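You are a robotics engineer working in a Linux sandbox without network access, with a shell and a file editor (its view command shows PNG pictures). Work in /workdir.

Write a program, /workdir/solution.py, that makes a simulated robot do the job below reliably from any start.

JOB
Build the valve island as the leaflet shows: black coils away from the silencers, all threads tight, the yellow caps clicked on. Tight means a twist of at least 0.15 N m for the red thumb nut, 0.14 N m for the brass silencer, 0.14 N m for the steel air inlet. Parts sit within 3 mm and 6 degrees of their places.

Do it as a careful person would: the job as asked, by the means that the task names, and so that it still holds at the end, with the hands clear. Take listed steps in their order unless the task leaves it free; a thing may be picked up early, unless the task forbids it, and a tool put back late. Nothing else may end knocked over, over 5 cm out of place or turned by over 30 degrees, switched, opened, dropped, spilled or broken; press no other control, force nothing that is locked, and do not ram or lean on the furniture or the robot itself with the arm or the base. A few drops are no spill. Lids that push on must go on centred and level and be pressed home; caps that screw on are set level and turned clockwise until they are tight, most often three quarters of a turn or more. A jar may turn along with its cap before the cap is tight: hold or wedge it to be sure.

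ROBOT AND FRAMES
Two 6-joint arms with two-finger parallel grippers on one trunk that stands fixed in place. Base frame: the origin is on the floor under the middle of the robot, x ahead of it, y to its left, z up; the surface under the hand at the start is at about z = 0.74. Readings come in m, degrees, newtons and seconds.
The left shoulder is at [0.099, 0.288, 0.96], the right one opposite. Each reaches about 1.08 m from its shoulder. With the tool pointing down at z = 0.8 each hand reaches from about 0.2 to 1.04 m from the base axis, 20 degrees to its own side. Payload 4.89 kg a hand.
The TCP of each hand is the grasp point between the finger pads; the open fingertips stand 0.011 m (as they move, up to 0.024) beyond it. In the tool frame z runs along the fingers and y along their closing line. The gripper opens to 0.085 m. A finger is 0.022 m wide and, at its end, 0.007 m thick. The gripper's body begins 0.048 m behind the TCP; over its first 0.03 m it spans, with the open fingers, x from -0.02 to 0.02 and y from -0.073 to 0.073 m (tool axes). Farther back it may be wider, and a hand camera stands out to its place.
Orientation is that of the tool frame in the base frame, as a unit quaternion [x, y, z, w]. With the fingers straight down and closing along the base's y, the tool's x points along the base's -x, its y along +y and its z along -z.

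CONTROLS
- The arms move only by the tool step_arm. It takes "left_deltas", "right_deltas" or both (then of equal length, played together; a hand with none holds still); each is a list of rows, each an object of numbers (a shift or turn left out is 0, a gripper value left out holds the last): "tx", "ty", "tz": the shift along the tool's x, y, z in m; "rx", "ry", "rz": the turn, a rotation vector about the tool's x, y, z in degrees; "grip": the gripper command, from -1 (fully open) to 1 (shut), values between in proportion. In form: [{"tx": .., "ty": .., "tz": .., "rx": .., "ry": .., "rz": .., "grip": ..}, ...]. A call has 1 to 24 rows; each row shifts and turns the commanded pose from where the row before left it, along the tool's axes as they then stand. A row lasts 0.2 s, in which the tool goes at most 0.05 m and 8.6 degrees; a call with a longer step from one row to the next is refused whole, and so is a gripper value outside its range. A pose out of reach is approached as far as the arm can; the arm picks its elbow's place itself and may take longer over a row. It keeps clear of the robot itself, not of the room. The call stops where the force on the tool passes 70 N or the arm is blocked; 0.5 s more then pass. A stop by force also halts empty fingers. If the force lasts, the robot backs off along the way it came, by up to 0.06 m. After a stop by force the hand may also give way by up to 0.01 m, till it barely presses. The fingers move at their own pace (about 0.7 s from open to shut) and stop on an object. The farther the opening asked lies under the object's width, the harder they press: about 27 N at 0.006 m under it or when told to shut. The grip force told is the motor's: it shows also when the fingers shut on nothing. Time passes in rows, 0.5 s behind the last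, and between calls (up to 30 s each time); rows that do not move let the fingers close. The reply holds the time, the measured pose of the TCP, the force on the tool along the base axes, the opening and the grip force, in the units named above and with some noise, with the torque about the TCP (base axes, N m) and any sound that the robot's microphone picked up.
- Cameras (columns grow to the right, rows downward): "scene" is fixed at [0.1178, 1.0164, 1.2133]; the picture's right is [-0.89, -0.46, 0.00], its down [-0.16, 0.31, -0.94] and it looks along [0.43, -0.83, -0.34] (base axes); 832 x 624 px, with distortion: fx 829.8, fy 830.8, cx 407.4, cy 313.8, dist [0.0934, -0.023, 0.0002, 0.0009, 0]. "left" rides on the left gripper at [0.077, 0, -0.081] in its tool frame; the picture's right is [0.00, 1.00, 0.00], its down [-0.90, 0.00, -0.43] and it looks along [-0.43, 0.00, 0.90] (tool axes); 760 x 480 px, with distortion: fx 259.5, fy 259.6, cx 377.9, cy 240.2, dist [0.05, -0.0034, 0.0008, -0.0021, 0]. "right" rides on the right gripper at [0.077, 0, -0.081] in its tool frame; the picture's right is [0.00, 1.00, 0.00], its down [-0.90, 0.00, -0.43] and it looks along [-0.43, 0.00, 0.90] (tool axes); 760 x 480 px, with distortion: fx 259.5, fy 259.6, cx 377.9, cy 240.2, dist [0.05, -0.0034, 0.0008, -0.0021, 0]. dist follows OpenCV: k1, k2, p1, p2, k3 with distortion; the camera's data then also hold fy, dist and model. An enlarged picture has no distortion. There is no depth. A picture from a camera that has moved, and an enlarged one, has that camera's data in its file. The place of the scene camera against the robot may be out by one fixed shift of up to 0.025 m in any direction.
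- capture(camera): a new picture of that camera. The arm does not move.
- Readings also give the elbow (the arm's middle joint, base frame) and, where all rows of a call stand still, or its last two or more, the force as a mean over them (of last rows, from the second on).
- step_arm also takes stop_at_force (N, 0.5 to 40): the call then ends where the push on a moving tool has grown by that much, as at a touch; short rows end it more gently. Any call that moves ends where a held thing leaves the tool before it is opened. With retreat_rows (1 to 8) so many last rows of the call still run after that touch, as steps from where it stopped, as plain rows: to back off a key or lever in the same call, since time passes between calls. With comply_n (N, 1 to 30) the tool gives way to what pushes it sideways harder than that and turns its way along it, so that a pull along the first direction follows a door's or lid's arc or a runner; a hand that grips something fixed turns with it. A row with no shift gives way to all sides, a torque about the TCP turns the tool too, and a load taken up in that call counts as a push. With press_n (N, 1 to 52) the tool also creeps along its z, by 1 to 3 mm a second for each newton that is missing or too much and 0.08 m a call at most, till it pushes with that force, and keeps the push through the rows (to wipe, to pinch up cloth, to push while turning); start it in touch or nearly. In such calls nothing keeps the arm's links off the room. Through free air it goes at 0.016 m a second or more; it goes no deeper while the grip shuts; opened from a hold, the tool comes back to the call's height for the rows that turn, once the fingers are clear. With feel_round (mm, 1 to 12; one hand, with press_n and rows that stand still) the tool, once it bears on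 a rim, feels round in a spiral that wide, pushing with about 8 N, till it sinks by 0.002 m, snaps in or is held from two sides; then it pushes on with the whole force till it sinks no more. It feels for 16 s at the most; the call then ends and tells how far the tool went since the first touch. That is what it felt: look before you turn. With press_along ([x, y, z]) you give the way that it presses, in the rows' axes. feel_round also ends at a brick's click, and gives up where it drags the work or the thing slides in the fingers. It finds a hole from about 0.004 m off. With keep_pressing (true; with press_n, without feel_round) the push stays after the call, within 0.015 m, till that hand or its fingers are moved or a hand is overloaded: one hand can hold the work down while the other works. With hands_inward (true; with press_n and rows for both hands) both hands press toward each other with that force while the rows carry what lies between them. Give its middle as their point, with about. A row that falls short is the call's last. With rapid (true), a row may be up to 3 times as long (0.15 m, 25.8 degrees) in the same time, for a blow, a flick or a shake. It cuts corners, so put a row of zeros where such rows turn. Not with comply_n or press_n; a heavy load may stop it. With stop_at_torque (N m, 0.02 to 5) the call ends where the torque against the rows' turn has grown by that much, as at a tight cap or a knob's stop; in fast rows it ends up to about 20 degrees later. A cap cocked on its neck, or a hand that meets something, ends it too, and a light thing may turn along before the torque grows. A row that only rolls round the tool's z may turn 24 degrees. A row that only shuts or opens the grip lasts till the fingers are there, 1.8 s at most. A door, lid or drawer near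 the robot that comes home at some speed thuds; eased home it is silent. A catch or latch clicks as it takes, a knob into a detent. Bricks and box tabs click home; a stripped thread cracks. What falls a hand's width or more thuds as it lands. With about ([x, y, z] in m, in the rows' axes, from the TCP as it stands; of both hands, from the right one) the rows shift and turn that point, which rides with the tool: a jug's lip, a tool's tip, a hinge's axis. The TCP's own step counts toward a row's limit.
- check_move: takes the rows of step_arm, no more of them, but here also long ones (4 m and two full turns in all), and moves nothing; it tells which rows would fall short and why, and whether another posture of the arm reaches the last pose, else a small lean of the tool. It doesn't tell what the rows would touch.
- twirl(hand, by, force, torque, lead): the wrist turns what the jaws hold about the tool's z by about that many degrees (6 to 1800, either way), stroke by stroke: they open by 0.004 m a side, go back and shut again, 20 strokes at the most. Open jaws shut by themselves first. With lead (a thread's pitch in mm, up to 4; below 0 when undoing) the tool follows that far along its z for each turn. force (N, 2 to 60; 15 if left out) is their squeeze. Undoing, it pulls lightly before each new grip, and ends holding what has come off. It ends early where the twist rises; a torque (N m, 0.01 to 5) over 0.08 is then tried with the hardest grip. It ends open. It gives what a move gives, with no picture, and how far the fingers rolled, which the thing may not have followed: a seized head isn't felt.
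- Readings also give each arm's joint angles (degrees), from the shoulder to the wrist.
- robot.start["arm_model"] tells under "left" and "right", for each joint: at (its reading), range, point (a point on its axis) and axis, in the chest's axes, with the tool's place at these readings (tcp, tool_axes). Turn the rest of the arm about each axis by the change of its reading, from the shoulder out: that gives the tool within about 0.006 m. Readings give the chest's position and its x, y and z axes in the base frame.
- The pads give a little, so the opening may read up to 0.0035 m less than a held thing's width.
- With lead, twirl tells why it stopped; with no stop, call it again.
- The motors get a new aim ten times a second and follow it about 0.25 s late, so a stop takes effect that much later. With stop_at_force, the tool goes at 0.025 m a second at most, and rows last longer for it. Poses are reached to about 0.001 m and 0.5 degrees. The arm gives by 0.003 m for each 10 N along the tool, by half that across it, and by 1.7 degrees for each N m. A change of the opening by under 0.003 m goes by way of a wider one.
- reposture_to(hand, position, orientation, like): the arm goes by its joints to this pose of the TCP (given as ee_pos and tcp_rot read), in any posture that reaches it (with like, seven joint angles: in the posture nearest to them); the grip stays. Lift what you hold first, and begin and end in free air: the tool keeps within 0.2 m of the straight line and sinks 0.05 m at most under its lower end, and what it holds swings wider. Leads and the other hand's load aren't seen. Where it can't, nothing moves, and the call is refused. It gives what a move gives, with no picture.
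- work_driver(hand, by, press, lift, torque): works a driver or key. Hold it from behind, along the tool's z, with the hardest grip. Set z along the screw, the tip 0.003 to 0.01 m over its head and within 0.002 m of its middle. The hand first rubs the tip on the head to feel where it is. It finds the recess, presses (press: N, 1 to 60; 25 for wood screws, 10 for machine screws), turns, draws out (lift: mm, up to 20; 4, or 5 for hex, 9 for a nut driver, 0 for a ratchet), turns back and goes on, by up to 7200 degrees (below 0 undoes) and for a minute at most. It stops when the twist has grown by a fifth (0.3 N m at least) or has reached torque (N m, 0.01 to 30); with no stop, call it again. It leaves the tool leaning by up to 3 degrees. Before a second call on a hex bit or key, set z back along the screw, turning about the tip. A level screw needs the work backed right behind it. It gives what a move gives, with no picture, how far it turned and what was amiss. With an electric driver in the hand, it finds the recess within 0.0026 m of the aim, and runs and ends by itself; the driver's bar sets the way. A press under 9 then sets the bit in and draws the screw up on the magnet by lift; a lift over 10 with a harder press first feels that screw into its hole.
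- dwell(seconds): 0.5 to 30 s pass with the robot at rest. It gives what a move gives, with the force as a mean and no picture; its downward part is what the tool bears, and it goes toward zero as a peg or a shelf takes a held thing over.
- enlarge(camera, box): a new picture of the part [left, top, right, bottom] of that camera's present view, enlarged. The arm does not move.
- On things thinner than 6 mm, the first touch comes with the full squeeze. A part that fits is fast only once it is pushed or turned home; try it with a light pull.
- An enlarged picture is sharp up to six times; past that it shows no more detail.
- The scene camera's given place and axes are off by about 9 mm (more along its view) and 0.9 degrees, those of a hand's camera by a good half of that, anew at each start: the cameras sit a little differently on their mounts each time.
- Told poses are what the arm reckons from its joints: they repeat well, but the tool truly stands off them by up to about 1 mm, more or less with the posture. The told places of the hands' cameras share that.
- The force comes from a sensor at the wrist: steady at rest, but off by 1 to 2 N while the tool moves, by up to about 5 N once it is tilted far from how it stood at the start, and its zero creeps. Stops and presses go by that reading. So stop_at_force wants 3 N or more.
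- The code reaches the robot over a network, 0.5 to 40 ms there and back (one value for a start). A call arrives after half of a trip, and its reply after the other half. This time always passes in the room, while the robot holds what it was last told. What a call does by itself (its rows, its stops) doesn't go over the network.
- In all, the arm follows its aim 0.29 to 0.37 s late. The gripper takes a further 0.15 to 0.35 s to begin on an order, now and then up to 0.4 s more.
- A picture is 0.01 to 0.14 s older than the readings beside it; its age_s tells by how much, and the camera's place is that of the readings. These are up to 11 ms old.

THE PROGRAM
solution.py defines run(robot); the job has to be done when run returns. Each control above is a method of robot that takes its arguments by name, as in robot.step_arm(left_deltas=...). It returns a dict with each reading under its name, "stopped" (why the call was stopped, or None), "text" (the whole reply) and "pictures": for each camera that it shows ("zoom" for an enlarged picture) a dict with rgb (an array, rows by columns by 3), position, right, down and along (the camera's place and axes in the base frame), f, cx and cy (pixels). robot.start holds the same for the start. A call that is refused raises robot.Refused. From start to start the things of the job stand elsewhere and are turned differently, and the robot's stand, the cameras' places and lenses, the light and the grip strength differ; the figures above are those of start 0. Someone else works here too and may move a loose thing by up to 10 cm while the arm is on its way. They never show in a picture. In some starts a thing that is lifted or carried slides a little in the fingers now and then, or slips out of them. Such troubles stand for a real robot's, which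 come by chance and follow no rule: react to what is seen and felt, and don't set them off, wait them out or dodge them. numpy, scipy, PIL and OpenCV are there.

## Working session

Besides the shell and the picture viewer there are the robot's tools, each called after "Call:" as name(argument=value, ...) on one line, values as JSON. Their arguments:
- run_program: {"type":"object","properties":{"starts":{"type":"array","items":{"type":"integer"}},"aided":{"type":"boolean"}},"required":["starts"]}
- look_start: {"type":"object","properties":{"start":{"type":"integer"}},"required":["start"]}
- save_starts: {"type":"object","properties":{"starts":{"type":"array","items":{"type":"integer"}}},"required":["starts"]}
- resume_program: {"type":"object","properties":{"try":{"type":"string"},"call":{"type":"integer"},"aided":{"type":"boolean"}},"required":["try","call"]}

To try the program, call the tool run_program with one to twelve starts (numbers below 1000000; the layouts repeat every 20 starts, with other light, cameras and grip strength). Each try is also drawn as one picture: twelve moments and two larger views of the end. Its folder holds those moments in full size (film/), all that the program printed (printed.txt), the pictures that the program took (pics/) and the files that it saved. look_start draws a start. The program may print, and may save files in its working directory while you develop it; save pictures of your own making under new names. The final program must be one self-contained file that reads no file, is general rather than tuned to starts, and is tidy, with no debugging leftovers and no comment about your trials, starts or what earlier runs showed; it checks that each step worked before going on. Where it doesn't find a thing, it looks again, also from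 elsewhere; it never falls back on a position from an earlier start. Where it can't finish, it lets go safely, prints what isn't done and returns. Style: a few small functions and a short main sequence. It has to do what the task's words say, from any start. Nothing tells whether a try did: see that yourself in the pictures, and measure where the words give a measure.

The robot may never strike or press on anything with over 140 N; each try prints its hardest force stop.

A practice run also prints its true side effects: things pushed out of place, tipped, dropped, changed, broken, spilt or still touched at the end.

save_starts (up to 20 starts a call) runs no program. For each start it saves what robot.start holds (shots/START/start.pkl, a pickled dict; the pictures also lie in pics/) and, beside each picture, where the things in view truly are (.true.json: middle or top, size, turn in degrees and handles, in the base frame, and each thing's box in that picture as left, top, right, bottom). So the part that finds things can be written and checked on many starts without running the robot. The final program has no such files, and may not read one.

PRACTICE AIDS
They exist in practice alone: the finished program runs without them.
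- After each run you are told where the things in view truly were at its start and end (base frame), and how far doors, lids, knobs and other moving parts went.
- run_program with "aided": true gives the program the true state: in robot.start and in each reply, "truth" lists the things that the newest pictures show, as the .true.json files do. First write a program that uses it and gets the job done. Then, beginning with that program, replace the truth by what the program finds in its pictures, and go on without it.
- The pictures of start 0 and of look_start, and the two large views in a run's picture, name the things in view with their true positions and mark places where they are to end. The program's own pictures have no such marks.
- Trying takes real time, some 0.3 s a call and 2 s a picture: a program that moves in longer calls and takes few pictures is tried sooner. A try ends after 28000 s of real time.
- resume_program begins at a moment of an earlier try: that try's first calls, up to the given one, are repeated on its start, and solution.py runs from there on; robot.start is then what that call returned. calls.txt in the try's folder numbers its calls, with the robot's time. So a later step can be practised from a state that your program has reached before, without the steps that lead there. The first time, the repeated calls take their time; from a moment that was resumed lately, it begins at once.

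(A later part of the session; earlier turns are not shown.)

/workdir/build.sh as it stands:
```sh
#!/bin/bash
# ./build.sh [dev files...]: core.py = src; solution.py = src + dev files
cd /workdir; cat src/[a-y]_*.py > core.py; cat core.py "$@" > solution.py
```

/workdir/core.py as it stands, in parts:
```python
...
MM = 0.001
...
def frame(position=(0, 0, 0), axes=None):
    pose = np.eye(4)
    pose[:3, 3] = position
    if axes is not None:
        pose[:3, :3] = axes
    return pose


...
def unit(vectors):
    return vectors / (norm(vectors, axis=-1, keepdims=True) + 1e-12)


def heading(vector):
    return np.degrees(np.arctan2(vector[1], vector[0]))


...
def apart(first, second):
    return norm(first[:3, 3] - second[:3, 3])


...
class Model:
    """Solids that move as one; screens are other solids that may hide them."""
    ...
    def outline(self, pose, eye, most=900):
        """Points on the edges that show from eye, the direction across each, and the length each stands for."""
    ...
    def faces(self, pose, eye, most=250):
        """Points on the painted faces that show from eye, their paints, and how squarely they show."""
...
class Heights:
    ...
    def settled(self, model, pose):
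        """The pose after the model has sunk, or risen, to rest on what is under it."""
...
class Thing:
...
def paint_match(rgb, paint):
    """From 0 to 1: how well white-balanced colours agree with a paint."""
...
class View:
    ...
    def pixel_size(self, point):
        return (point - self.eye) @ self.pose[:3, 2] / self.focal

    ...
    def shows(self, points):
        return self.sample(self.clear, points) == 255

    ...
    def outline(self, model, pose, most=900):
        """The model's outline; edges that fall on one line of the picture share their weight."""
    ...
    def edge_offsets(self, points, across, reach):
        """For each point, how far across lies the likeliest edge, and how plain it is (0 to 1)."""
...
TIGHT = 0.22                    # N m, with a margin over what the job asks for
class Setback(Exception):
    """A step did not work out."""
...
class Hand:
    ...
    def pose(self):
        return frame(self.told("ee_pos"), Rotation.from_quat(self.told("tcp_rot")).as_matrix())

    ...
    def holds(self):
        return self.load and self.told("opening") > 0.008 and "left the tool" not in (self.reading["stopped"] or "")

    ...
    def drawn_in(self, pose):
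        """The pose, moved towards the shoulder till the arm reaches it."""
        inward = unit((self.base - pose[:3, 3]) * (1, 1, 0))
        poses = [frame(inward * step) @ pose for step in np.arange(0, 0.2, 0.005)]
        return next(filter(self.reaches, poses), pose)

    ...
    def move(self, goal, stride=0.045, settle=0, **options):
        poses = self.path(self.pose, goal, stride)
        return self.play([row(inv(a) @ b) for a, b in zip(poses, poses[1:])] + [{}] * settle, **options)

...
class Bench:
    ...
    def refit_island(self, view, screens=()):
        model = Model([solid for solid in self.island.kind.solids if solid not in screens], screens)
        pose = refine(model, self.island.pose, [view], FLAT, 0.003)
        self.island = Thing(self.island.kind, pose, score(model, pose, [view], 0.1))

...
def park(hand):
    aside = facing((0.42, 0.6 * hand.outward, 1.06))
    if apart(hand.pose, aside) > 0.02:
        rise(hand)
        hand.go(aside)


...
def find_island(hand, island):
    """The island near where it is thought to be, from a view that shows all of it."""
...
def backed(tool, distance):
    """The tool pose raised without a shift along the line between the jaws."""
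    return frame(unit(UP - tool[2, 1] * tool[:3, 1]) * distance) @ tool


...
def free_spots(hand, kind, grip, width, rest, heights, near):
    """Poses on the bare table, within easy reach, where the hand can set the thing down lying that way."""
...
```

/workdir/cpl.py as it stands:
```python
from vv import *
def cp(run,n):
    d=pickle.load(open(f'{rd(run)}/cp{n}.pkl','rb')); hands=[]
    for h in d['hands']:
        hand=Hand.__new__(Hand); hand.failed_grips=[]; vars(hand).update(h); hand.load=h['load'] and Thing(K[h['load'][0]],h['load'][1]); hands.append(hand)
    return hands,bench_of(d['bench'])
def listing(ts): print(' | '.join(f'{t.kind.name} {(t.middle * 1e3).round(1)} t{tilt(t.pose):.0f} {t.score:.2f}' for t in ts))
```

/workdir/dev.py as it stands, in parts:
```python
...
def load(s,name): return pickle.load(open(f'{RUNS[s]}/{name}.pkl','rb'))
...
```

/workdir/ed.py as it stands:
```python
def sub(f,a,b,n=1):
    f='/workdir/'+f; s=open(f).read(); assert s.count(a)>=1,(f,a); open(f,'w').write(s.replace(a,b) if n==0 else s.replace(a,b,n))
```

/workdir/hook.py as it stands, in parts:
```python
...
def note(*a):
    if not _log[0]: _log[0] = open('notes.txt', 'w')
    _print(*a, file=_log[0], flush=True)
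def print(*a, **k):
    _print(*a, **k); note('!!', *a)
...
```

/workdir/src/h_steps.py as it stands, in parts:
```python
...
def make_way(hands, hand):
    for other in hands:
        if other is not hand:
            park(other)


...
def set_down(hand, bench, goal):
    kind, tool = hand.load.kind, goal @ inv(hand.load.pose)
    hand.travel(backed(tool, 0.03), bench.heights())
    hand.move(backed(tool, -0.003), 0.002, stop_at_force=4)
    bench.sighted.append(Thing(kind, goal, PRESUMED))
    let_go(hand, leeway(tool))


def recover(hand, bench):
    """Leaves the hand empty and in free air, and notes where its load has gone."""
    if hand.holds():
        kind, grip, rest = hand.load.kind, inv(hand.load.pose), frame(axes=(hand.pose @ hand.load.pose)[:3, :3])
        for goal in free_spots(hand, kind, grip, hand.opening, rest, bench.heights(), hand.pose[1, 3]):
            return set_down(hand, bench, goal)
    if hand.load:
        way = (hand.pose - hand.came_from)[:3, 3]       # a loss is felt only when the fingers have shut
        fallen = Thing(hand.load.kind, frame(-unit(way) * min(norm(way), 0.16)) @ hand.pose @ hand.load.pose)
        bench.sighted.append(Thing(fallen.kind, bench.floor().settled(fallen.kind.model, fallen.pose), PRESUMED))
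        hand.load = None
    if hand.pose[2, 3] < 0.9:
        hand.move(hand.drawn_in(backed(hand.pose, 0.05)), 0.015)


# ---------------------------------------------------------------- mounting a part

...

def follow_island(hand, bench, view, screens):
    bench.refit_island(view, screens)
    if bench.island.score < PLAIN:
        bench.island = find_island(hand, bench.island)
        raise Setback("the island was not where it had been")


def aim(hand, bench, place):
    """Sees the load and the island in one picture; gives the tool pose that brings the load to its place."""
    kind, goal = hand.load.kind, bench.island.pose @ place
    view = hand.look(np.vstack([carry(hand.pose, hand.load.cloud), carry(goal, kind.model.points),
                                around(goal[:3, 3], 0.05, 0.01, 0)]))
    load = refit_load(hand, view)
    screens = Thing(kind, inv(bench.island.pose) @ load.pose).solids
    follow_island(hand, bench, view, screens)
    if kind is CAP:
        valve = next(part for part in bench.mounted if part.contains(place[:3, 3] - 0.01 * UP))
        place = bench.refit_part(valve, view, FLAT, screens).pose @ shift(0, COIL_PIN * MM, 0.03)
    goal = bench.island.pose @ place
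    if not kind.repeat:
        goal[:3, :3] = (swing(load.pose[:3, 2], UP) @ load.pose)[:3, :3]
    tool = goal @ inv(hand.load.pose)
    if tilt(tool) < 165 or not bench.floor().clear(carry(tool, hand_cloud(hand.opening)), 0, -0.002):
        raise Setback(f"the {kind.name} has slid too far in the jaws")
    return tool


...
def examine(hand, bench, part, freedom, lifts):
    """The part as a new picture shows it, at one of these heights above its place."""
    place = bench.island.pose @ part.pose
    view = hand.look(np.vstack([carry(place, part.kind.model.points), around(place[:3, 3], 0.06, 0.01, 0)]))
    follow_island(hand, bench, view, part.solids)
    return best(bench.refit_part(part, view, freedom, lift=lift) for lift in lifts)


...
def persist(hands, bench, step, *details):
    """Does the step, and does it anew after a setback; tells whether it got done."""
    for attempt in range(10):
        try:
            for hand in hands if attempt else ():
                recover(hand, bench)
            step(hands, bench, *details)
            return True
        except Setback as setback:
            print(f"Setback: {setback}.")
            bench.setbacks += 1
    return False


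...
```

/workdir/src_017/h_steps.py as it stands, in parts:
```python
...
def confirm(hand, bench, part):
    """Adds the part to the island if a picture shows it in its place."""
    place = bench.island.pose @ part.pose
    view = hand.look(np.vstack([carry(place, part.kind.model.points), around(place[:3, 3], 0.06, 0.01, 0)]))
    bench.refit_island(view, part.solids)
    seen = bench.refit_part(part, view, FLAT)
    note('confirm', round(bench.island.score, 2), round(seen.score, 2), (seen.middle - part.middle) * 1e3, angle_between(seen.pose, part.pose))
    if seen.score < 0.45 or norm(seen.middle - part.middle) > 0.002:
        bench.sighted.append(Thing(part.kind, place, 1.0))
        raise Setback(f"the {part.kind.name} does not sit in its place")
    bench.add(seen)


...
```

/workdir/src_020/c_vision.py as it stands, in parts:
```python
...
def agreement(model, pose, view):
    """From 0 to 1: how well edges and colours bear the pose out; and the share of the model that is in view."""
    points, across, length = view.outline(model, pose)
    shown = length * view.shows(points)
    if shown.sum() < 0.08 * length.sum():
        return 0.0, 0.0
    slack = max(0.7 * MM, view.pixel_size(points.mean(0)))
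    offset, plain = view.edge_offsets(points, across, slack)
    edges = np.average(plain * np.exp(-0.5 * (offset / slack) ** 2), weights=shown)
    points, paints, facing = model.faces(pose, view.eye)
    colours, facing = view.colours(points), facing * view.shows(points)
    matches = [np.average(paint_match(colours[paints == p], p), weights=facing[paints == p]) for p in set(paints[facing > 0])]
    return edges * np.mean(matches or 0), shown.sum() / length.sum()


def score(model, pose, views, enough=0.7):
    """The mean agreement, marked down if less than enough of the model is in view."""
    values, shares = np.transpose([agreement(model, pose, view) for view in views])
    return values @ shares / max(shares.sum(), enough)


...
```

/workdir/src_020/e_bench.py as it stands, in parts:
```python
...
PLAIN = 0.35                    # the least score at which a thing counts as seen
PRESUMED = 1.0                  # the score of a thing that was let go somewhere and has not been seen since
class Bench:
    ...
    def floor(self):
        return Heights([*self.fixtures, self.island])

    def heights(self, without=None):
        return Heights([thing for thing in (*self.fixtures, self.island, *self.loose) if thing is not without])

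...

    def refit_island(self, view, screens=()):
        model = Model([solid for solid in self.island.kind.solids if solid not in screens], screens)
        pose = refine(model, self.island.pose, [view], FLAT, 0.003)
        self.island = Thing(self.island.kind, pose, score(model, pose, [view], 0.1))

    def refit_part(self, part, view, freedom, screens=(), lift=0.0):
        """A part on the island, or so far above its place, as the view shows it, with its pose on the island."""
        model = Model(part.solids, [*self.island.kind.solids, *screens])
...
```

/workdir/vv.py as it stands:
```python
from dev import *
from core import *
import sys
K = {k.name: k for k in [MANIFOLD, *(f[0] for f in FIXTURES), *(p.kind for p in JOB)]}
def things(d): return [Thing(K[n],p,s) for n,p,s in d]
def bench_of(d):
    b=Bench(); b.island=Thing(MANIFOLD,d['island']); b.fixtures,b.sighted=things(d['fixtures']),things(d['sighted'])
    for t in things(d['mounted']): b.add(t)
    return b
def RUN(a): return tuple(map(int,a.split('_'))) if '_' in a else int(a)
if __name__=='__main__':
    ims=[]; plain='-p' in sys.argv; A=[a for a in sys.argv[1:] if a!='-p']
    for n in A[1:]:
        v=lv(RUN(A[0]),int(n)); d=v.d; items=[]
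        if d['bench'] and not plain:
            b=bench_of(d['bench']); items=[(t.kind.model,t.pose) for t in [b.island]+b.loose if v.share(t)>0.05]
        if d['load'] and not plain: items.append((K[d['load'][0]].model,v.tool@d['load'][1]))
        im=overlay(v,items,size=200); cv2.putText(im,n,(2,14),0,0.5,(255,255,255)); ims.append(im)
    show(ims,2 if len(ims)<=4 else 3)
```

Call:
run_program(starts=[11,16,2,6])

```text
start 11: the program ran to its end; ended at 943 s after 549 calls; force stops 0; side effects: none; picture: runs/021_start11/film.png
truly, at the start (base frame, m): valve manifold middle [0.725, 0.023, 0.785], turned -15.0 degrees; green gasket middle [0.715, 0.37, 0.759], turned -90.0 degrees; blue vacuum valve middle [0.817, 0.284, 0.767], turned -107.0 degrees; green gasket middle [0.715, 0.32, 0.759], turned -90.0 degrees; red blow-off valve middle [0.946, 0.37, 0.759], turned -91.0 degrees; green gasket middle [0.715, 0.27, 0.759], turned -90.0 degrees; grey blanking block middle [0.735, 0.434, 0.75], turned -123.0 degrees; green gasket middle [0.715, 0.22, 0.759], turned -90.0 degrees; blue vacuum valve middle [0.88, 0.175, 0.767], turned 61.0 degrees; green gasket middle [0.715, 0.17, 0.759], turned -90.0 degrees; red blow-off valve middle [0.945, 0.293, 0.759], turned 136.0 degrees; teal clamp bar middle [0.791, -0.415, 0.746], turned -1.0 degrees; yellow signal cap middle [0.668, -0.315, 0.76], turned -66.0 degrees; yellow signal cap middle [0.802, -0.34, 0.76], turned -59.0 degrees; yellow signal cap middle [0.779, -0.265, 0.76], turned -140.0 degrees; yellow signal cap middle [0.748, -0.37, 0.76], turned 119.0 degrees
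truly, at the end (base frame, m): valve manifold middle [0.725, 0.023, 0.785], turned -15.0 degrees; green gasket middle [0.801, 0.029, 0.77], turned 165.0 degrees; blue vacuum valve middle [0.817, 0.284, 0.767], turned -107.0 degrees; green gasket middle [0.732, 0.048, 0.77], turned 165.0 degrees; red blow-off valve middle [1.032, 0.353, 0.759], turned -94.0 degrees; green gasket middle [0.697, 0.058, 0.77], turned 165.0 degrees; grey blanking block middle [0.521, 0.14, 0.755], turned -20.0 degrees; green gasket middle [0.767, 0.039, 0.77], turned 165.0 degrees; blue vacuum valve middle [0.663, 0.067, 0.792], turned -15.0 degrees; green gasket middle [0.663, 0.067, 0.77], turned -15.0 degrees; red blow-off valve middle [0.697, 0.057, 0.792], turned -15.0 degrees; teal clamp bar middle [0.791, -0.415, 0.746], turned -1.0 degrees; yellow signal cap middle [0.668, -0.315, 0.76], turned -66.0 degrees; yellow signal cap middle [0.802, -0.34, 0.76], turned -59.0 degrees; yellow signal cap middle [0.779, -0.265, 0.76], turned -140.0 degrees; yellow signal cap middle [0.748, -0.37, 0.76], turned 119.0 degrees
Setback: the island was not where it had been.
Setback: the island was not where it had been.
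Setback: the gasket slipped out of the left hand.
Setback: the fingers met something at the red valve.
Setback: the left arm fell short: None.
Setback: the left arm fell short: None.
Setback: the left arm fell short: None.
Setback: the left arm fell short: None.
Setback: the left arm fell short: None.
Setback: the left arm fell short: None.
Setback: the left arm fell short: None.
Setback: the left arm fell short: None.
Setback: the left arm fell short: None.
Setback: the left arm fell short: None.
Setback: the left arm fell short: None.
Not done: put on a blanking block.
Not done: put on a blue valve.
Not done: put on a red valve.
Not done: put on a clamp bar.
Not done: put on a thumb nut.
Not done: run a thumb nut down.
Not done: put on a thumb nut.
Not done: run a thumb nut down.
Not done: tighten the thumb nuts.
Not done: put on a signal cap.
Not done: put on a signal cap.
Not done: put on a signal cap.
Not done: put on a signal cap.

start 16: the program ran to its end; ended at 1426 s after 849 calls; force stops 0; side effects: none; picture: runs/021_start16/film.png
truly, at the start (base frame, m): valve manifold middle [0.65, 0.143, 0.785], turned 150.0 degrees; green gasket middle [0.665, 0.52, 0.759], turned -90.0 degrees; blue vacuum valve middle [0.545, 0.474, 0.759], turned 98.0 degrees; green gasket middle [0.665, 0.47, 0.759], turned -90.0 degrees; red blow-off valve middle [0.845, 0.582, 0.759], turned 50.0 degrees; green gasket middle [0.665, 0.42, 0.759], turned -90.0 degrees; grey blanking block middle [0.752, 0.403, 0.763], turned 168.0 degrees; green gasket middle [0.665, 0.37, 0.759], turned -90.0 degrees; blue vacuum valve middle [0.828, 0.348, 0.767], turned 29.0 degrees; green gasket middle [0.665, 0.32, 0.759], turned -90.0 degrees; red blow-off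 valve middle [0.898, 0.461, 0.759], turned 127.0 degrees; teal clamp bar middle [0.648, -0.236, 0.754], turned 1.0 degrees; yellow signal cap middle [0.485, -0.182, 0.752], turned 4.0 degrees; yellow signal cap middle [0.575, -0.104, 0.752], turned 26.0 degrees; yellow signal cap middle [0.854, -0.057, 0.76], turned -88.0 degrees; yellow signal cap middle [0.781, -0.005, 0.749], turned -5.0 degrees
truly, at the end (base frame, m): valve manifold middle [0.65, 0.144, 0.785], turned 150.0 degrees; green gasket middle [0.574, 0.158, 0.77], turned 150.0 degrees; blue vacuum valve middle [0.606, 0.14, 0.792], turned 149.0 degrees; green gasket middle [0.605, 0.139, 0.77], turned -30.0 degrees; red blow-off valve middle [0.574, 0.158, 0.792], turned 150.0 degrees; green gasket middle [0.636, 0.121, 0.77], turned -30.0 degrees; grey blanking block middle [0.637, 0.121, 0.788], turned 149.0 degrees; green gasket middle [0.668, 0.102, 0.77], turned -30.0 degrees; blue vacuum valve middle [0.698, 0.085, 0.792], turned 149.0 degrees; green gasket middle [0.699, 0.085, 0.77], turned 150.0 degrees; red blow-off valve middle [0.667, 0.103, 0.792], turned 150.0 degrees; teal clamp bar middle [0.643, 0.132, 0.809], turned -30.0 degrees; yellow signal cap middle [0.655, 0.082, 0.816], turned 36.0 degrees; yellow signal cap middle [0.686, 0.064, 0.816], turned 39.0 degrees; yellow signal cap middle [0.594, 0.119, 0.816], turned -64.0 degrees; yellow signal cap middle [0.562, 0.137, 0.816], turned 73.0 degrees
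Setback: the island was not where it had been.
Setback: the island was not where it had been.
Setback: the island was not where it had been.
Setback: dropped on purpose.
Setback: dropped on purpose.
Setback: dropped on purpose.
Setback: dropped on purpose.
Setback: dropped on purpose.
Setback: dropped on purpose.
Setback: dropped on purpose.
Setback: no signal cap is to be seen.

start 2: the program ran to its end; ended at 1543 s after 901 calls; force stops 0; side effects: none; picture: runs/021_start2/film.png
truly, at the start (base frame, m): valve manifold middle [0.602, 0.09, 0.785], turned 152.0 degrees; green gasket middle [0.665, 0.47, 0.759], turned -90.0 degrees; blue vacuum valve middle [0.529, 0.302, 0.759], turned 148.0 degrees; green gasket middle [0.665, 0.42, 0.759], turned -90.0 degrees; red blow-off valve middle [0.807, 0.557, 0.759], turned -157.0 degrees; green gasket middle [0.665, 0.37, 0.759], turned -90.0 degrees; grey blanking block middle [0.889, 0.423, 0.755], turned -70.0 degrees; green gasket middle [0.665, 0.32, 0.759], turned -90.0 degrees; blue vacuum valve middle [0.85, 0.49, 0.765], turned -85.0 degrees; green gasket middle [0.665, 0.27, 0.759], turned -90.0 degrees; red blow-off valve middle [0.808, 0.212, 0.764], turned -8.0 degrees; teal clamp bar middle [0.628, -0.293, 0.754], turned -139.0 degrees; yellow signal cap middle [0.725, -0.058, 0.752], turned -148.0 degrees; yellow signal cap middle [0.869, -0.117, 0.76], turned -129.0 degrees; yellow signal cap middle [0.563, -0.144, 0.752], turned -126.0 degrees; yellow signal cap middle [0.778, 0.118, 0.752], turned -49.0 degrees
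truly, at the end (base frame, m): valve manifold middle [0.602, 0.09, 0.785], turned 152.0 degrees; green gasket middle [0.526, 0.1, 0.77], turned 152.0 degrees; blue vacuum valve middle [0.654, 0.034, 0.792], turned 153.0 degrees; green gasket middle [0.59, 0.067, 0.77], turned -28.0 degrees; red blow-off valve middle [0.622, 0.051, 0.792], turned 152.0 degrees; green gasket middle [0.558, 0.084, 0.77], turned -27.0 degrees; grey blanking block middle [0.589, 0.067, 0.788], turned -28.0 degrees; green gasket middle [0.621, 0.05, 0.77], turned -28.0 degrees; blue vacuum valve middle [0.558, 0.084, 0.792], turned 152.0 degrees; green gasket middle [0.653, 0.034, 0.77], turned 152.0 degrees; red blow-off valve middle [0.526, 0.1, 0.792], turned 152.0 degrees; teal clamp bar middle [0.595, 0.078, 0.809], turned -28.0 degrees; yellow signal cap middle [0.514, 0.079, 0.816], turned 15.0 degrees; yellow signal cap middle [0.547, 0.063, 0.816], turned -106.0 degrees; yellow signal cap middle [0.643, 0.012, 0.816], turned 52.0 degrees; yellow signal cap middle [0.61, 0.029, 0.816], turned -61.0 degrees
Setback: the island was not where it had been.
Setback: the island was not where it had been.
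Setback: the island was not where it had been.
Setback: dropped on purpose.
Setback: dropped on purpose.
Setback: dropped on purpose.
Setback: dropped on purpose.
Setback: dropped on purpose.
Setback: dropped on purpose.
Setback: dropped on purpose.
Setback: dropped on purpose.
Setback: dropped on purpose.

start 6: the program ran to its end; ended at 623 s after 380 calls; force stops 0; side effects: none; picture: runs/021_start6/film.png
truly, at the start (base frame, m): valve manifold middle [0.73, -0.059, 0.785], turned -93.0 degrees; green gasket middle [0.715, 0.32, 0.759], turned -90.0 degrees; blue vacuum valve middle [0.947, 0.195, 0.759], turned 4.0 degrees; green gasket middle [0.715, 0.27, 0.759], turned -90.0 degrees; red blow-off valve middle [0.613, 0.374, 0.759], turned 2.0 degrees; green gasket middle [0.715, 0.22, 0.759], turned -90.0 degrees; grey blanking block middle [0.789, 0.443, 0.755], turned -140.0 degrees; green gasket middle [0.715, 0.17, 0.759], turned -90.0 degrees; blue vacuum valve middle [0.895, 0.274, 0.765], turned -113.0 degrees; green gasket middle [0.715, 0.12, 0.759], turned -90.0 degrees; red blow-off valve middle [0.855, 0.081, 0.765], turned 155.0 degrees; teal clamp bar middle [0.79, -0.432, 0.754], turned 0.0 degrees; yellow signal cap middle [0.677, -0.383, 0.76], turned -86.0 degrees; yellow signal cap middle [0.743, -0.485, 0.752], turned 72.0 degrees; yellow signal cap middle [0.643, -0.315, 0.752], turned -124.0 degrees; yellow signal cap middle [0.661, -0.213, 0.752], turned 0.0 degrees
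truly, at the end (base frame, m): valve manifold middle [0.753, -0.062, 0.785], turned -102.0 degrees; green gasket middle [0.715, 0.32, 0.759], turned -90.0 degrees; blue vacuum valve middle [0.947, 0.195, 0.759], turned 4.0 degrees; green gasket middle [0.715, 0.27, 0.759], turned -90.0 degrees; red blow-off valve middle [0.613, 0.374, 0.759], turned 2.0 degrees; green gasket middle [0.715, 0.22, 0.759], turned -90.0 degrees; grey blanking block middle [0.789, 0.443, 0.755], turned -140.0 degrees; green gasket middle [0.715, 0.17, 0.759], turned -90.0 degrees; blue vacuum valve middle [0.895, 0.274, 0.765], turned -113.0 degrees; green gasket middle [0.715, 0.12, 0.759], turned -90.0 degrees; red blow-off valve middle [0.861, 0.079, 0.765], turned 177.0 degrees; teal clamp bar middle [0.79, -0.432, 0.754], turned 0.0 degrees; yellow signal cap middle [0.677, -0.383, 0.76], turned -86.0 degrees; yellow signal cap middle [0.743, -0.485, 0.752], turned 72.0 degrees; yellow signal cap middle [0.643, -0.315, 0.752], turned -124.0 degrees; yellow signal cap middle [0.661, -0.213, 0.752], turned 0.0 degrees
Setback: the island was not where it had been.
Setback: the island was not where it had been.
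Setback: the island was not where it had been.
Setback: the island was not where it had been.
Setback: the island was not where it had been.
Setback: the island was not where it had been.
Setback: the island was not where it had been.
Setback: the island was not where it had been.
Setback: the island was not where it had been.
Setback: the island was not where it had been.
Setback: the island was not where it had been.
Not done: put on a silencer.
Not done: tighten a silencer.
Not done: put on a gasket.
Not done: put on a gasket.
Not done: put on a gasket.
Not done: put on a gasket.
Not done: put on a gasket.
Not done: put on a blue valve.
Not done: put on a red valve.
Not done: put on a blanking block.
Not done: put on a blue valve.
Not done: put on a red valve.
Not done: put on a clamp bar.
Not done: put on a thumb nut.
Not done: run a thumb nut down.
Not done: put on a thumb nut.
Not done: run a thumb nut down.
Not done: tighten the thumb nuts.
Not done: put on a signal cap.
Not done: put on a signal cap.
Not done: put on a signal cap.
Not done: put on a signal cap.
```

```bash
cd /workdir && tail -32 runs/021_start11/notes.txt | cut -c1-170; echo; tail -22 runs/021_start11/log.txt | cut -c1-330; echo; tail -40 runs/021_start6/notes.txt | cut -c1-170
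```

```text
take left v87 [520.2  139.44 754.78] t1 s0.66 w72/85 slant 0 
!! Setback: the left arm fell short: None.
!! Setback: the left arm fell short: None.
== cp465 t=811 cpu=123 v88 step 10 blanking block
take left v89 [520.73 139.95 754.87] t1 s0.67 w72/85 slant 0 
!! Setback: the left arm fell short: None.
!! Setback: the left arm fell short: None.
== cp485 t=842 cpu=125 v90 step 10 blanking block
take left v91 [519.59 139.56 754.66] t1 s0.65 w72/85 slant 0 
!! Setback: the left arm fell short: None.
!! Setback: the left arm fell short: None.
== cp505 t=874 cpu=127 v92 step 10 blanking block
take left v93 [519.62 140.08 754.41] t1 s0.68 w72/85 slant 0 
!! Setback: the left arm fell short: None.
== cp526 t=906 cpu=129 v95 step 10 blanking block
take left v96 [520.13 140.27 755.13] t1 s0.67 w72/85 slant 0 
!! Setback: the left arm fell short: None.
!! Setback: the left arm fell short: None.
!! Not done: put on a blanking block.
!! Not done: put on a blue valve.
!! Not done: put on a red valve.
!! Not done: put on a clamp bar.
!! Not done: put on a thumb nut.
!! Not done: run a thumb nut down.
!! Not done: put on a thumb nut.
!! Not done: run a thumb nut down.
!! Not done: tighten the thumb nuts.
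!! Not done: put on a signal cap.
!! Not done: put on a signal cap.
!! Not done: put on a signal cap.
!! Not done: put on a signal cap.
END

528 907.9 l step_arm n=1  pos [519.7 140.5 863.2] F [0.2, 1.1, -0.4] M [-0.18, 0.01, -0.01] open 85.2 | 
529 909.3 l step_arm n=4  pos [542.4 206.6 862.9] F [0.7, 0.5, 0.5] M [-0.09, 0.07, -0.01] open 85.2 | 
530 picture v095
531 910.7 l step_arm n=4  pos [520.2 139.8 863.1] F [-0.2, 0.2, 0.2] M [-0.04, -0.06, 0.0] open 85.2 | 
532 picture v096
533 913.1 l step_arm n=1  pos [520.3 139.9 863.1] F [-0.4, 0.5, 0.3] M [-0.1, -0.09, 0.0] open 85.2 | 
534 914.5 l step_arm n=4  pos [519.5 140.3 808.1] F [1.0, 0.4, -0.2] M [-0.08, 0.11, 0.0] open 85.2 | 
535 918.1 l step_arm n=15 {'stop_at_force': 6} pos [520.5 140.1 766.9] F [0.0, 0.8, 0.9] M [-0.14, -0.03, 0.0] open 85.2 | 
536 919.9 l step_arm n=1  pos [520.5 140.1 767.1] F [0.2, 0.3, 0.5] M [-0.04, -0.02, -0.01] open 72.0 | 
537 922.3 l step_arm n=9 {'stop_at_force': 20} pos [519.5 140.3 808.2] F [0.3, 1.1, -0.8] M [-0.17, 0.0, -0.01] open 72.0 | 
538 923.4 l step_arm n=2  pos [519.3 140.3 879.1] F [0.4, 1.4, -1.1] M [-0.21, 0.03, 0.0] open 72.0 | 
539 925.0 l step_arm n=5  pos [714.7 104.9 879.7] F [-0.6, 0.6, -0.9] M [-0.12, -0.1, 0.0] open 72.0 | 
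540 926.4 l step_arm n=4  pos [715.7 104.7 838.4] F [-1.1, 1.3, 18.8] M [-0.52, 0.29, -0.05] open 72.0 | 
541 927.6 l step_arm n=2  pos [714.8 103.8 878.8] F [0.7, 0.5, -0.2] M [-0.09, 0.06, -0.01] open 72.0 | 
542 929.5 l step_arm n=5  pos [519.6 139.2 878.9] F [0.5, 0.4, 0.3] M [-0.06, 0.06, 0.0] open 72.0 | 
543 930.9 l step_arm n=4  pos [520.8 140.2 797.3] F [0.4, 0.8, 0.5] M [-0.15, 0.03, 0.0] open 72.0 | 
544 934.8 l step_arm n=17 {'stop_at_force': 4} pos [521.1 139.8 767.4] F [0.0, 1.0, 0.9] M [-0.16, -0.04, 0.0] open 72.0 | stopped in row 17 (left hand): the force on the tool changed by as much as was asked; the commanded pose now lies on the row's line, as far along as the tool got
545 936.2 l step_arm n=1  pos [521.1 139.8 767.5] F [0.5, 0.7, 0.5] M [-0.12, 0.05, 0.0] open 84.8 | 
546 937.6 l step_arm n=4  pos [521.1 139.9 817.1] F [0.3, 0.3, -0.2] M [-0.06, 0.01, -0.01] open 84.8 | 
547 939.0 l step_arm n=4  pos [520.9 139.8 867.7] F [1.0, 0.6, -0.4] M [-0.1, 0.1, -0.02] open 84.8 | 
548 940.4 l step_arm n=4  pos [ 521.4  139.7 1019.9] F [0.0, 0.7, -0.1] M [-0.12, -0.03, -0.02] open 85.2 | 
549 943.4 l step_arm n=11  pos [ 420.3  600.2 1060.4] F [0.4, -0.4, -0.4] M [0.02, 0.03, 0.0] open 84.8 | 

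take right v55 [559.91 -59.64 755.07] t1 s0.75 w24/38 slant 0 
!! Setback: the island was not where it had been.
== cp253 t=430 cpu=61 v58 step 2 silencer
take right v59 [560.15 -59.24 754.94] t0 s0.76 w24/38 slant 0 
!! Setback: the island was not where it had been.
== cp278 t=468 cpu=63 v62 step 2 silencer
take right v63 [560.27 -60.18 755.58] t1 s0.74 w24/38 slant 0 
!! Setback: the island was not where it had been.
== cp303 t=505 cpu=66 v66 step 2 silencer
take right v67 [561.13 -60.16 754.71] t0 s0.76 w24/38 slant 0 
!! Setback: the island was not where it had been.
== cp328 t=542 cpu=68 v70 step 2 silencer
take right v71 [560.9  -60.61 754.95] t0 s0.74 w24/38 slant 0 
!! Setback: the island was not where it had been.
== cp353 t=580 cpu=70 v74 step 2 silencer
take right v75 [560.16 -59.78 755.5 ] t0 s0.76 w24/38 slant 0 
!! Setback: the island was not where it had been.
!! Not done: put on a silencer.
!! Not done: tighten a silencer.
!! Not done: put on a gasket.
!! Not done: put on a gasket.
!! Not done: put on a gasket.
!! Not done: put on a gasket.
!! Not done: put on a gasket.
!! Not done: put on a blue valve.
!! Not done: put on a red valve.
!! Not done: put on a blanking block.
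!! Not done: put on a blue valve.
!! Not done: put on a red valve.
!! Not done: put on a clamp bar.
!! Not done: put on a thumb nut.
!! Not done: run a thumb nut down.
!! Not done: put on a thumb nut.
!! Not done: run a thumb nut down.
!! Not done: tighten the thumb nuts.
!! Not done: put on a signal cap.
!! Not done: put on a signal cap.
!! Not done: put on a signal cap.
!! Not done: put on a signal cap.
END
```

```bash
cd /workdir && grep -n -A14 MOVE runs/021_start11/notes.txt | cut -c1-170 | tail -48; echo; grep -n -A16 MOVE runs/021_start6/notes.txt | cut -c1-170; python vv.py 21_6 76 77 74 75
```

```text
8:MOVE island 0.03 311
9-!! Setback: the island was not where it had been.
10-== cp107 t=207 cpu=46 v34 step 1 air inlet
11-take right v35 [519.86  -1.08 754.72] t0 s0.79 w24/38 slant 0 
12-aim v36 load 0.75 [-0.67 -0.09  0.52] pitch 0.1 island 0.71 [0.   0.53] -0.77
13-left [0.85 0.17 4.35] False
14-confirm 0.68 0.71 [ 0.33 -0.25  4.5 ]
15-== cp129 t=235 cpu=47 v38 step 2 silencer
16-take right v39 [ 962.57 -308.54  751.34] t100 s0.74 w24/38 slant 105 STAGE
17-take left v41 [522.06 -39.84 750.82] t104 s0.81 w24/29 slant 45 STAGE
18-take left v43 [521.45 -39.53 754.82] t0 s0.80 w24/38 slant 0 
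19-aim v44 load 0.73 [-0.51  0.04  0.11] pitch -1.6 island 0.82 [ 0.13 -0.65] 0.39
20-left [0.54 0.12 3.95] False
21-confirm 0.42 0.83 [-0.12 -0.04  4.5 ]
22-== cp191 t=345 cpu=57 v46 step 3 gasket
--
34:MOVE island 0.01 110
35-!! Setback: the island was not where it had been.
36-== cp264 t=469 cpu=77 v58 step 5 gasket
37-take left v59 [519.56  19.51 742.18] t0 s0.84 w20/34 slant 0 
38-aim v60 load 0.88 [ 0.19  0.03 -0.09] pitch -0.1 island 0.59 [0.79 0.44] -0.02
39-left [ 0.49 -0.09 -0.03] False
40-confirm 0.57 0.89 [ 0.44  0.11 -0.  ]
41-== cp288 t=503 cpu=80 v62 step 6 gasket
42-take left v63 [714.47 219.89 760.11] t0 s0.85 w20/34 slant 0 
43-aim v64 load 0.87 [0.01 0.02 0.49] pitch -0.1 island 0.86 [-0.15 -0.12] 0.01
44-left [ 0.15 -0.04  1.63] False
45-confirm 0.86 0.9 [ 0.37 -0.18  0.  ]
46-== cp309 t=539 cpu=85 v66 step 7 gasket
47-take left v67 [714.65 369.73 759.65] t0 s0.84 w20/34 slant 0 
48-!! Setback: the gasket slipped out of the left hand.
--
70:MOVE island 0.06 108
71-!! Setback: the left arm fell short: None.
72-!! Setback: the left arm fell short: None.
73-== cp445 t=780 cpu=122 v86 step 10 blanking block
74-take left v87 [520.2  139.44 754.78] t1 s0.66 w72/85 slant 0 
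75-!! Setback: the left arm fell short: None.
76-!! Setback: the left arm fell short: None.
77-== cp465 t=811 cpu=123 v88 step 10 blanking block
78-take left v89 [520.73 139.95 754.87] t1 s0.67 w72/85 slant 0 
79-!! Setback: the left arm fell short: None.
80-!! Setback: the left arm fell short: None.
81-== cp485 t=842 cpu=125 v90 step 10 blanking block
82-take left v91 [519.59 139.56 754.66] t1 s0.65 w72/85 slant 0 
83-!! Setback: the left arm fell short: None.
84-!! Setback: the left arm fell short: None.

8:MOVE island 0.06 69
9-!! Setback: the island was not where it had been.
10-== cp108 t=215 cpu=47 v34 step 1 air inlet
11-take right v35 [539.22   0.05 753.59] t0 s0.77 w24/38 slant 0 
12-aim v36 load 0.76 [-0.09  0.1   0.28] pitch 0.6 island 0.68 [-1.18 -0.21] 0.23
13-left [ 0.61 -0.08  3.55] False
14-confirm 0.65 0.68 [0.24 0.28 4.5 ]
15-== cp131 t=244 cpu=49 v38 step 2 silencer
16-take right v39 [ 919.73 -157.08  755.41] t0 s0.77 w24/38 slant 0 
17-!! Setback: the island was not where it had been.
18-== cp156 t=284 cpu=52 v42 step 2 silencer
19-take right v43 [560.44 -59.64 755.14] t1 s0.74 w24/38 slant 0 
20-!! Setback: the island was not where it had been.
21-== cp180 t=320 cpu=54 v46 step 2 silencer
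22-take right v47 [560.15 -60.41 755.21] t1 s0.72 w24/38 slant 0 
23-!! Setback: the island was not where it had been.
24-== cp204 t=356 cpu=56 v50 step 2 silencer
```

View /workdir/view/t.png

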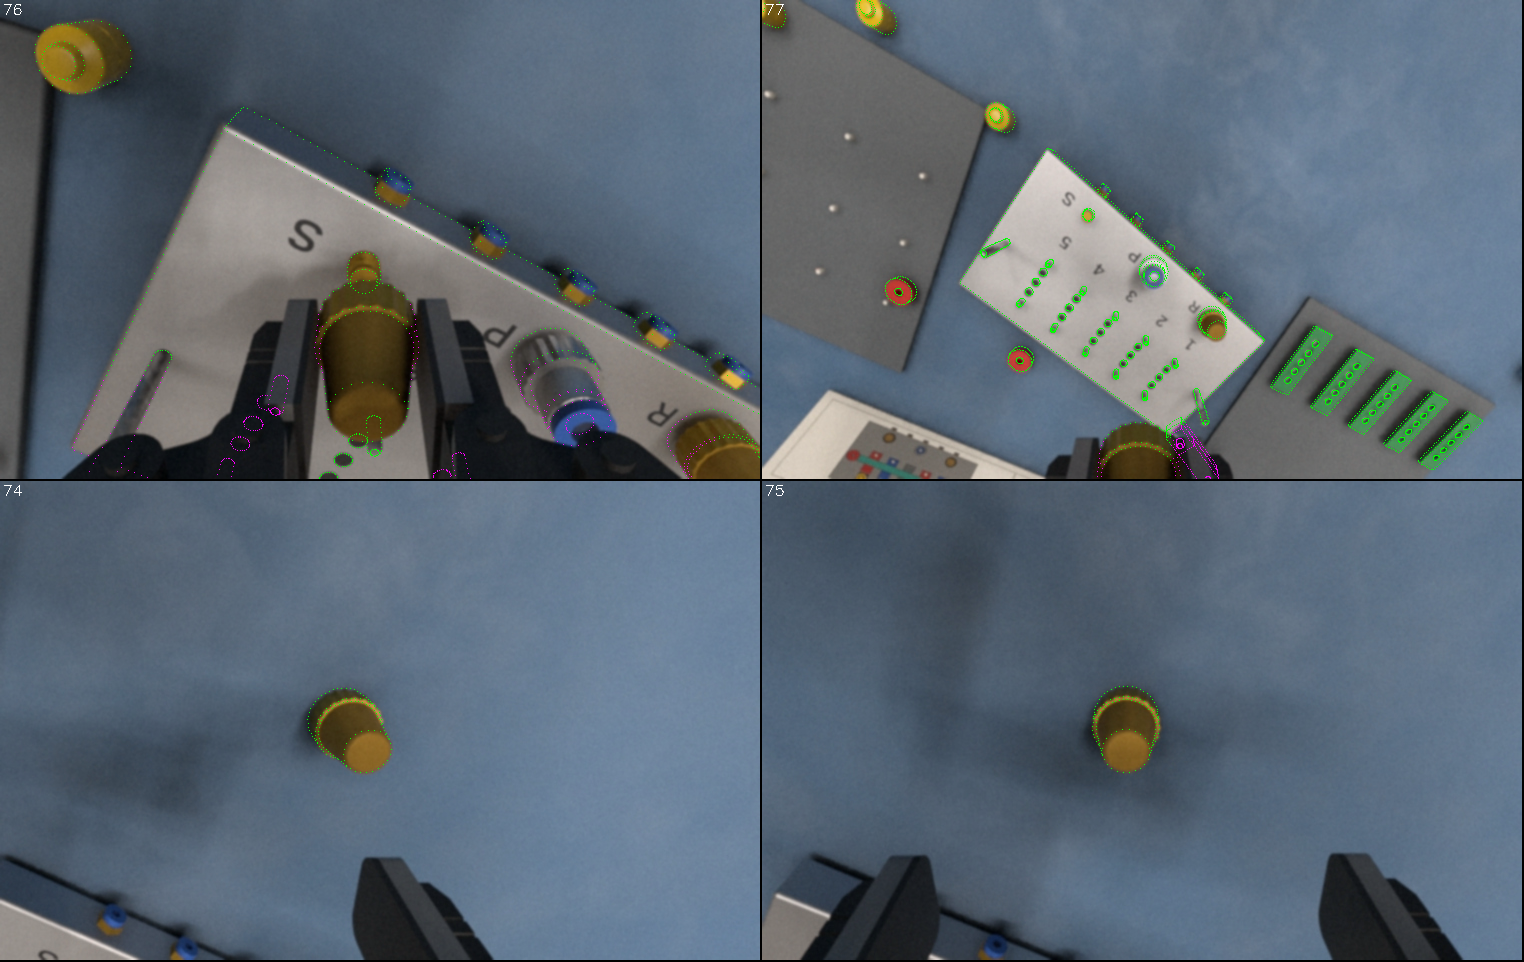

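```bash
cd /workdir && cat > t18.py <<'EOF'
from cpl import *
def parts(model,pose,view):
    points, across, length = view.outline(model, pose)
    shown = length * view.shows(points)
    slack = max(0.7 * MM, view.pixel_size(points.mean(0)))
    offset, plain = view.edge_offsets(points, across, slack)
    edges = np.average(plain * np.exp(-0.5 * (offset / slack) ** 2), weights=shown)
    points, paints, facing = model.faces(pose, view.eye)
    colours, facing = view.colours(points), facing * view.shows(points)
    return round(edges,2), round(shown.sum()/length.sum(),2), {str(p):(round(float(np.average(paint_match(colours[paints == p], p), weights=facing[paints == p])),2), int((facing[paints==p]>0).sum())) for p in set(paints[facing > 0])}
if __name__=='__main__':
  for a in sys.argv[1:]:
    r,n=a.split(':'); v=lv(RUN(r),int(n)); b=bench_of(v.d['bench']); i0=b.island
    screens=()
    if v.d['load']: screens=Thing(K[v.d['load'][0]], inv(b.island.pose)@v.tool@v.d['load'][1]).solids
    b.refit_island(v,screens); print(a, round(b.island.score,2), (b.island.middle-i0.middle)*1e3, parts(Model(b.island.kind.solids,screens),b.island.pose,v))
EOF
python t18.py 21_6:76 21_6:72 21_6:40 21_6:36 21_11:45; grep -h "^aim" runs/01[78]*/notes.txt runs/02[01]*/notes.txt | sed 's/.*island \([0-9.]*\).*/\1/' | sort -n | awk '{a[NR]=$1} END{print NR, a[1],a[2],a[3],a[5],a[10],a[int(NR*.05)],a[int(NR*.25)],a[int(NR/2)]}';  grep -h "^confirm\|^height" runs/01[78]*/notes.txt runs/02[01]*/notes.txt | awk '{print $2}' | sort -n | awk '{a[NR]=$1} END{print NR, a[1],a[2],a[3],a[5],a[10],a[int(NR*.05)],a[int(NR*.25)],a[int(NR/2)]}'
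```

```text
21_6:76 0.34 [-1.3496  0.2037 -0.    ] (np.float64(0.69), np.float64(0.37), {'brass': (0.0, 2), 'metal': (0.98, 64)})
21_6:72 0.32 [-1.3707  0.1713 -0.    ] (np.float64(0.66), np.float64(0.38), {'brass': (0.0, 2), 'metal': (0.99, 64)})
21_6:40 0.33 [-0.3458  0.0787 -0.    ] (np.float64(0.67), np.float64(0.37), {'brass': (0.0, 2), 'metal': (0.98, 58)})
21_6:36 0.67 [-1.2181  0.0055  0.0002] (np.float64(0.7), np.float64(0.47), {'brass': (0.94, 3), 'metal': (0.97, 93)})
21_11:45 0.54 [-0.1091  0.1728  0.0001] (np.float64(0.83), np.float64(0.47), {'brass': (1.0, 2), 'blue': (0.0, 1), 'metal': (0.95, 113)})
265 0.44 0.45 0.45 0.46 0.49 0.51 0.60 0.74
316 0.39 0.4 0.42 0.44 0.5 0.53 0.66 0.75
```

```bash
cd /workdir && python - <<'EOF'
from ed import sub
sub('src/c_vision.py','''    matches = [np.average(paint_match(colours[paints == p], p), weights=facing[paints == p]) for p in set(paints[facing > 0])]
''','''    matches = [np.average(paint_match(colours[paints == paint], paint), weights=facing[paints == paint])
               for paint in set(paints) if np.count_nonzero(facing[paints == paint]) > 4]
''')
s=open('src/h_steps.py').read()
a=s.index('def recover('); b=s.index('# ---------------------------------------------------------------- mounting')
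new='''def back_off(hand, bench):
    """Gets the hand into free air, and notes where a lost load has gone."""
    if hand.load and not hand.holds():
        way = (hand.pose - hand.came_from)[:3, 3]       # a loss is felt only when the fingers have shut
        fallen = Thing(hand.load.kind, frame(-unit(way) * min(norm(way), 0.16)) @ hand.pose @ hand.load.pose)
        bench.sighted.append(Thing(fallen.kind, bench.floor().settled(fallen.kind.model, fallen.pose), PRESUMED))
        hand.load = None
    if hand.pose[2, 3] < 0.9:
        hand.move(hand.drawn_in(backed(hand.pose, 0.05)), 0.015)


def put_away(hand, bench):
    """Sets down what the hand still holds."""
    if hand.load:
        kind, grip, rest = hand.load.kind, inv(hand.load.pose), frame(axes=(hand.pose @ hand.load.pose)[:3, :3])
        for goal in free_spots(hand, kind, grip, hand.opening, rest, bench.heights(), hand.pose[1, 3]):
            return set_down(hand, bench, goal)


def recover(hands, bench):
    """After a setback: frees and empties the hands, and makes sure of where the island stands."""
    for hand in hands:
        back_off(hand, bench)
    if bench.fixtures:
        hand = min(hands, key=lambda hand: (not hand.load, apart(hand.pose, bench.island.pose)))
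        make_way(hands, hand)
        found = find_island(hand, bench.island)
        note('refind', round(found.score, 2), (found.middle - bench.island.middle) * 1e3, heading(found.pose[:, 0]) - heading(bench.island.pose[:, 0]))
        if found.score > 0.45:
            bench.island = found
        put_away(hand, bench)


'''
s=s[:a]+new+s[b:]
a=s.index('def follow_island('); b=s.index('def aim(')
s=s[:a]+s[b:]
open('src/h_steps.py','w').write(s)
sub('src/h_steps.py','    follow_island(hand, bench, view, screens)\n','    bench.refit_island(view, screens)\n')
sub('src/h_steps.py','    follow_island(hand, bench, view, part.solids)\n','    bench.refit_island(view, part.solids)\n')
sub('src/e_bench.py','''        self.island = Thing(self.island.kind, pose, score(model, pose, [view], 0.1))
''','''        self.island = Thing(self.island.kind, pose, score(model, pose, [view], 0.1))
        if self.island.score < PLAIN:
            raise Setback("the island is not where it was")
''')
sub('src/e_bench.py','def refit_island(self, view, screens=()):','def refit_island(self, view, screens):')
sub('src/h_steps.py','''            for hand in hands if attempt else ():
                recover(hand, bench)
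''','''            if attempt:
                recover(hands, bench)
''')
sub('src/h_steps.py','''        recover(hand, bench)
        park(hand)''','''        back_off(hand, bench)
        put_away(hand, bench)
        park(hand)''')
EOF
./build.sh hook.py drop.py; python t18.py 21_6:76 21_6:72 21_6:40 21_6:36 21_11:45; grep -v "^aim\|^left\|^confirm" runs/021_start16/notes.txt | tail -42 | cut -c1-150;  grep -v "^aim\|^left\|^confirm\|^==" runs/021_start2/notes.txt | tail -42 | cut -c1-150
```

```text
21_6:76 0.68 [-1.3496  0.2037 -0.    ] (np.float64(0.69), np.float64(0.37), {'brass': (0.0, 2), 'metal': (0.98, 64)})
21_6:72 0.65 [-1.3707  0.1713 -0.    ] (np.float64(0.66), np.float64(0.38), {'brass': (0.0, 2), 'metal': (0.99, 64)})
21_6:40 0.66 [-0.3458  0.0787 -0.    ] (np.float64(0.67), np.float64(0.37), {'brass': (0.0, 2), 'metal': (0.98, 58)})
21_6:36 0.68 [-1.2181  0.0055  0.0002] (np.float64(0.7), np.float64(0.47), {'brass': (0.94, 3), 'metal': (0.97, 93)})
21_11:45 0.78 [-0.1091  0.1728  0.0001] (np.float64(0.83), np.float64(0.47), {'blue': (0.0, 1), 'brass': (1.0, 2), 'metal': (0.95, 113)})
== cp488 t=853 cpu=118 v98 step 14 thumb nut
take right v99 [ 614.95 -136.25  754.51] t0 s0.93 w24/38 slant 0 
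    502 step_arm 0 0.8773 heard: thud
DROP thumb nut row 0/7 open 0
!! Setback: dropped on purpose.
== cp504 t=878 cpu=119 v100 step 14 thumb nut
take right v103 [ 623.77 -120.07  754.5 ] t1 s0.94 w24/38 slant 0 
== cp533 t=916 cpu=121 v106 step 15 thumb nut
take right v107 [ 794.83 -343.06  746.6 ] t0 s0.94 w24/38 slant 0 
DROP thumb nut row 11/18 open 0
!! Setback: dropped on purpose.
== cp549 t=944 cpu=122 v108 step 15 thumb nut
take left v111 [574.19 122.38 806.81] t10 s0.91 w24/32 slant 0 
== cp579 t=1022 cpu=175 v114 step 16 signal cap
take left v115 [ 574.71 -104.1   752.49] t0 s0.75 w18/32 slant 0 
DROP signal cap row 1/8 open 0
!! Setback: dropped on purpose.
== cp595 t=1048 cpu=176 v116 step 16 signal cap
take left v119 [616.47 -42.29 759.59] t0 s0.76 w18/32 slant 0 
== cp621 t=1082 cpu=178 v122 step 17 signal cap
take left v123 [ 485.27 -181.5   752.  ] t0 s0.74 w18/32 slant 0 
    635 step_arm 0 0.8865 heard: thud
DROP signal cap row 4/11 open 0
!! Setback: dropped on purpose.
== cp637 t=1108 cpu=179 v124 step 17 signal cap
take left v127 [593.97 -14.07 752.  ] t0 s0.73 w18/32 slant 0 
== cp668 t=1147 cpu=181 v130 step 18 signal cap
take right v131 [854.23 -55.83 761.1 ] t0 s0.79 w18/32 slant 0 
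DROP signal cap row 4/11 open 0
!! Setback: dropped on purpose.
== cp686 t=1180 cpu=182 v132 step 18 signal cap
take right v135 [649.23 -54.87 760.33] t0 s0.80 w18/32 slant 0 
== cp717 t=1219 cpu=184 v138 step 19 signal cap
take left v139 [780.63  -4.96 747.97] t91 s0.82 w18/32 slant 55 STAGE
DROP signal cap row 2/14 open 0
!! Setback: dropped on purpose.
== cp735 t=1257 cpu=186 v140 step 19 signal cap
!! Setback: no signal cap is to be seen.
== cp776 t=1310 cpu=188 v156 step 19 signal cap
take left v169 [906.7   31.02 748.38] t90 s0.74 w18/23 slant 65 STAGE
take left v171 [496.8   56.78 751.92] t0 s0.74 w18/32 slant 0 
END
!! Setback: dropped on purpose.
take right v97 [ 619.41 -226.46  753.58] t1 s0.93 w14/28 slant 0 
    484 step_arm 0 0.8752 heard: thud
DROP clamp bar row 1/8 open 0
!! Setback: dropped on purpose.
take right v101 [ 612.46 -165.81  756.6 ] t5 s0.83 w14/28 slant 0 
    506 step_arm 0 0.8771 heard: thud
DROP clamp bar row 2/9 open 0
!! Setback: dropped on purpose.
take right v105 [602.86 -27.17 746.09] t0 s0.63 w14/19 slant 0 
take right v109 [ 903.35 -287.64  746.02] t0 s0.93 w24/38 slant 0 
    553 step_arm 0 0.874 heard: thud
DROP thumb nut row 5/12 open 0
!! Setback: dropped on purpose.
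take right v113 [ 736.3  -127.78  754.35] t1 s0.92 w24/38 slant 0 
take right v117 [744.93 -43.5  746.48] t1 s0.94 w24/38 slant 0 
DROP thumb nut row 8/15 open 0
!! Setback: dropped on purpose.
take left v123 [548.9   78.37 814.69] t91 s0.74 w24/29 slant 55 STAGE
take left v125 [420.14 180.03 746.83] t1 s0.95 w24/38 slant 0 
take left v129 [ 562.99 -143.99  752.4 ] t0 s0.71 w18/32 slant 0 
    673 step_arm 0 0.8603 heard: thud
DROP signal cap row 0/7 open 0
!! Setback: dropped on purpose.
take left v133 [521.35 -62.26 749.01] t90 s0.70 w18/32 slant 35 STAGE
take left v135 [500.05 -20.49 752.82] t0 s0.68 w18/32 slant 0 
take left v139 [778.27 118.1  752.53] t0 s0.72 w18/32 slant 0 
    735 step_arm 0 0.8859 heard: thud
DROP signal cap row 2/9 open 0
!! Setback: dropped on purpose.
take left v143 [690.13  71.87 780.1 ] t0 s0.52 w18/23 slant 5 STAGE
take left v145 [539.33 -40.96 752.75] t0 s0.70 w18/32 slant 0 
take right v149 [ 869.04 -116.67  760.91] t0 s0.75 w18/32 slant 0 
DROP signal cap row 2/9 open 0
!! Setback: dropped on purpose.
take right v151 [ 740.08 -120.24  760.85] t0 s0.73 w18/32 slant 0 
take left v155 [771.38 -65.75 748.76] t92 s0.75 w18/30 slant 65 STAGE
DROP signal cap row 0/21 open 0
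!! Setback: dropped on purpose.
take right v159 [739.97 -39.97 749.92] t89 s0.76 w18/30 slant 55 STAGE
take right v161 [497.61 -24.51 752.22] t0 s0.76 w18/32 slant 0 
END
```

```bash
cd /workdir && ./build.sh hook.py && cat > rep.sh <<'EOF'
#!/bin/bash
# short report of runs
for d in "$@"; do echo "#### $d  $(grep '^==' runs/$d/notes.txt | tail -1 | cut -c1-40) tight=$(grep -c TIGHT runs/$d/notes.txt) snaps=$(grep -c '^left.*True' runs/$d/notes.txt)"
grep -B1 '^!!\|^refind\|STAGE\|heard' runs/$d/notes.txt | grep -v '^--\|^==' | cut -c1-130
grep '^height' runs/$d/notes.txt | tail -8 | sed 's/.* \([-0-9.]*\) *\]/\1/' | tr '\n' ' '; echo
done
EOF
chmod +x rep.sh; df -h . | tail -1; du -sh runs
```

```text
/dev/vda        252G  4.0G   78G   5% /
2.5G	runs
```

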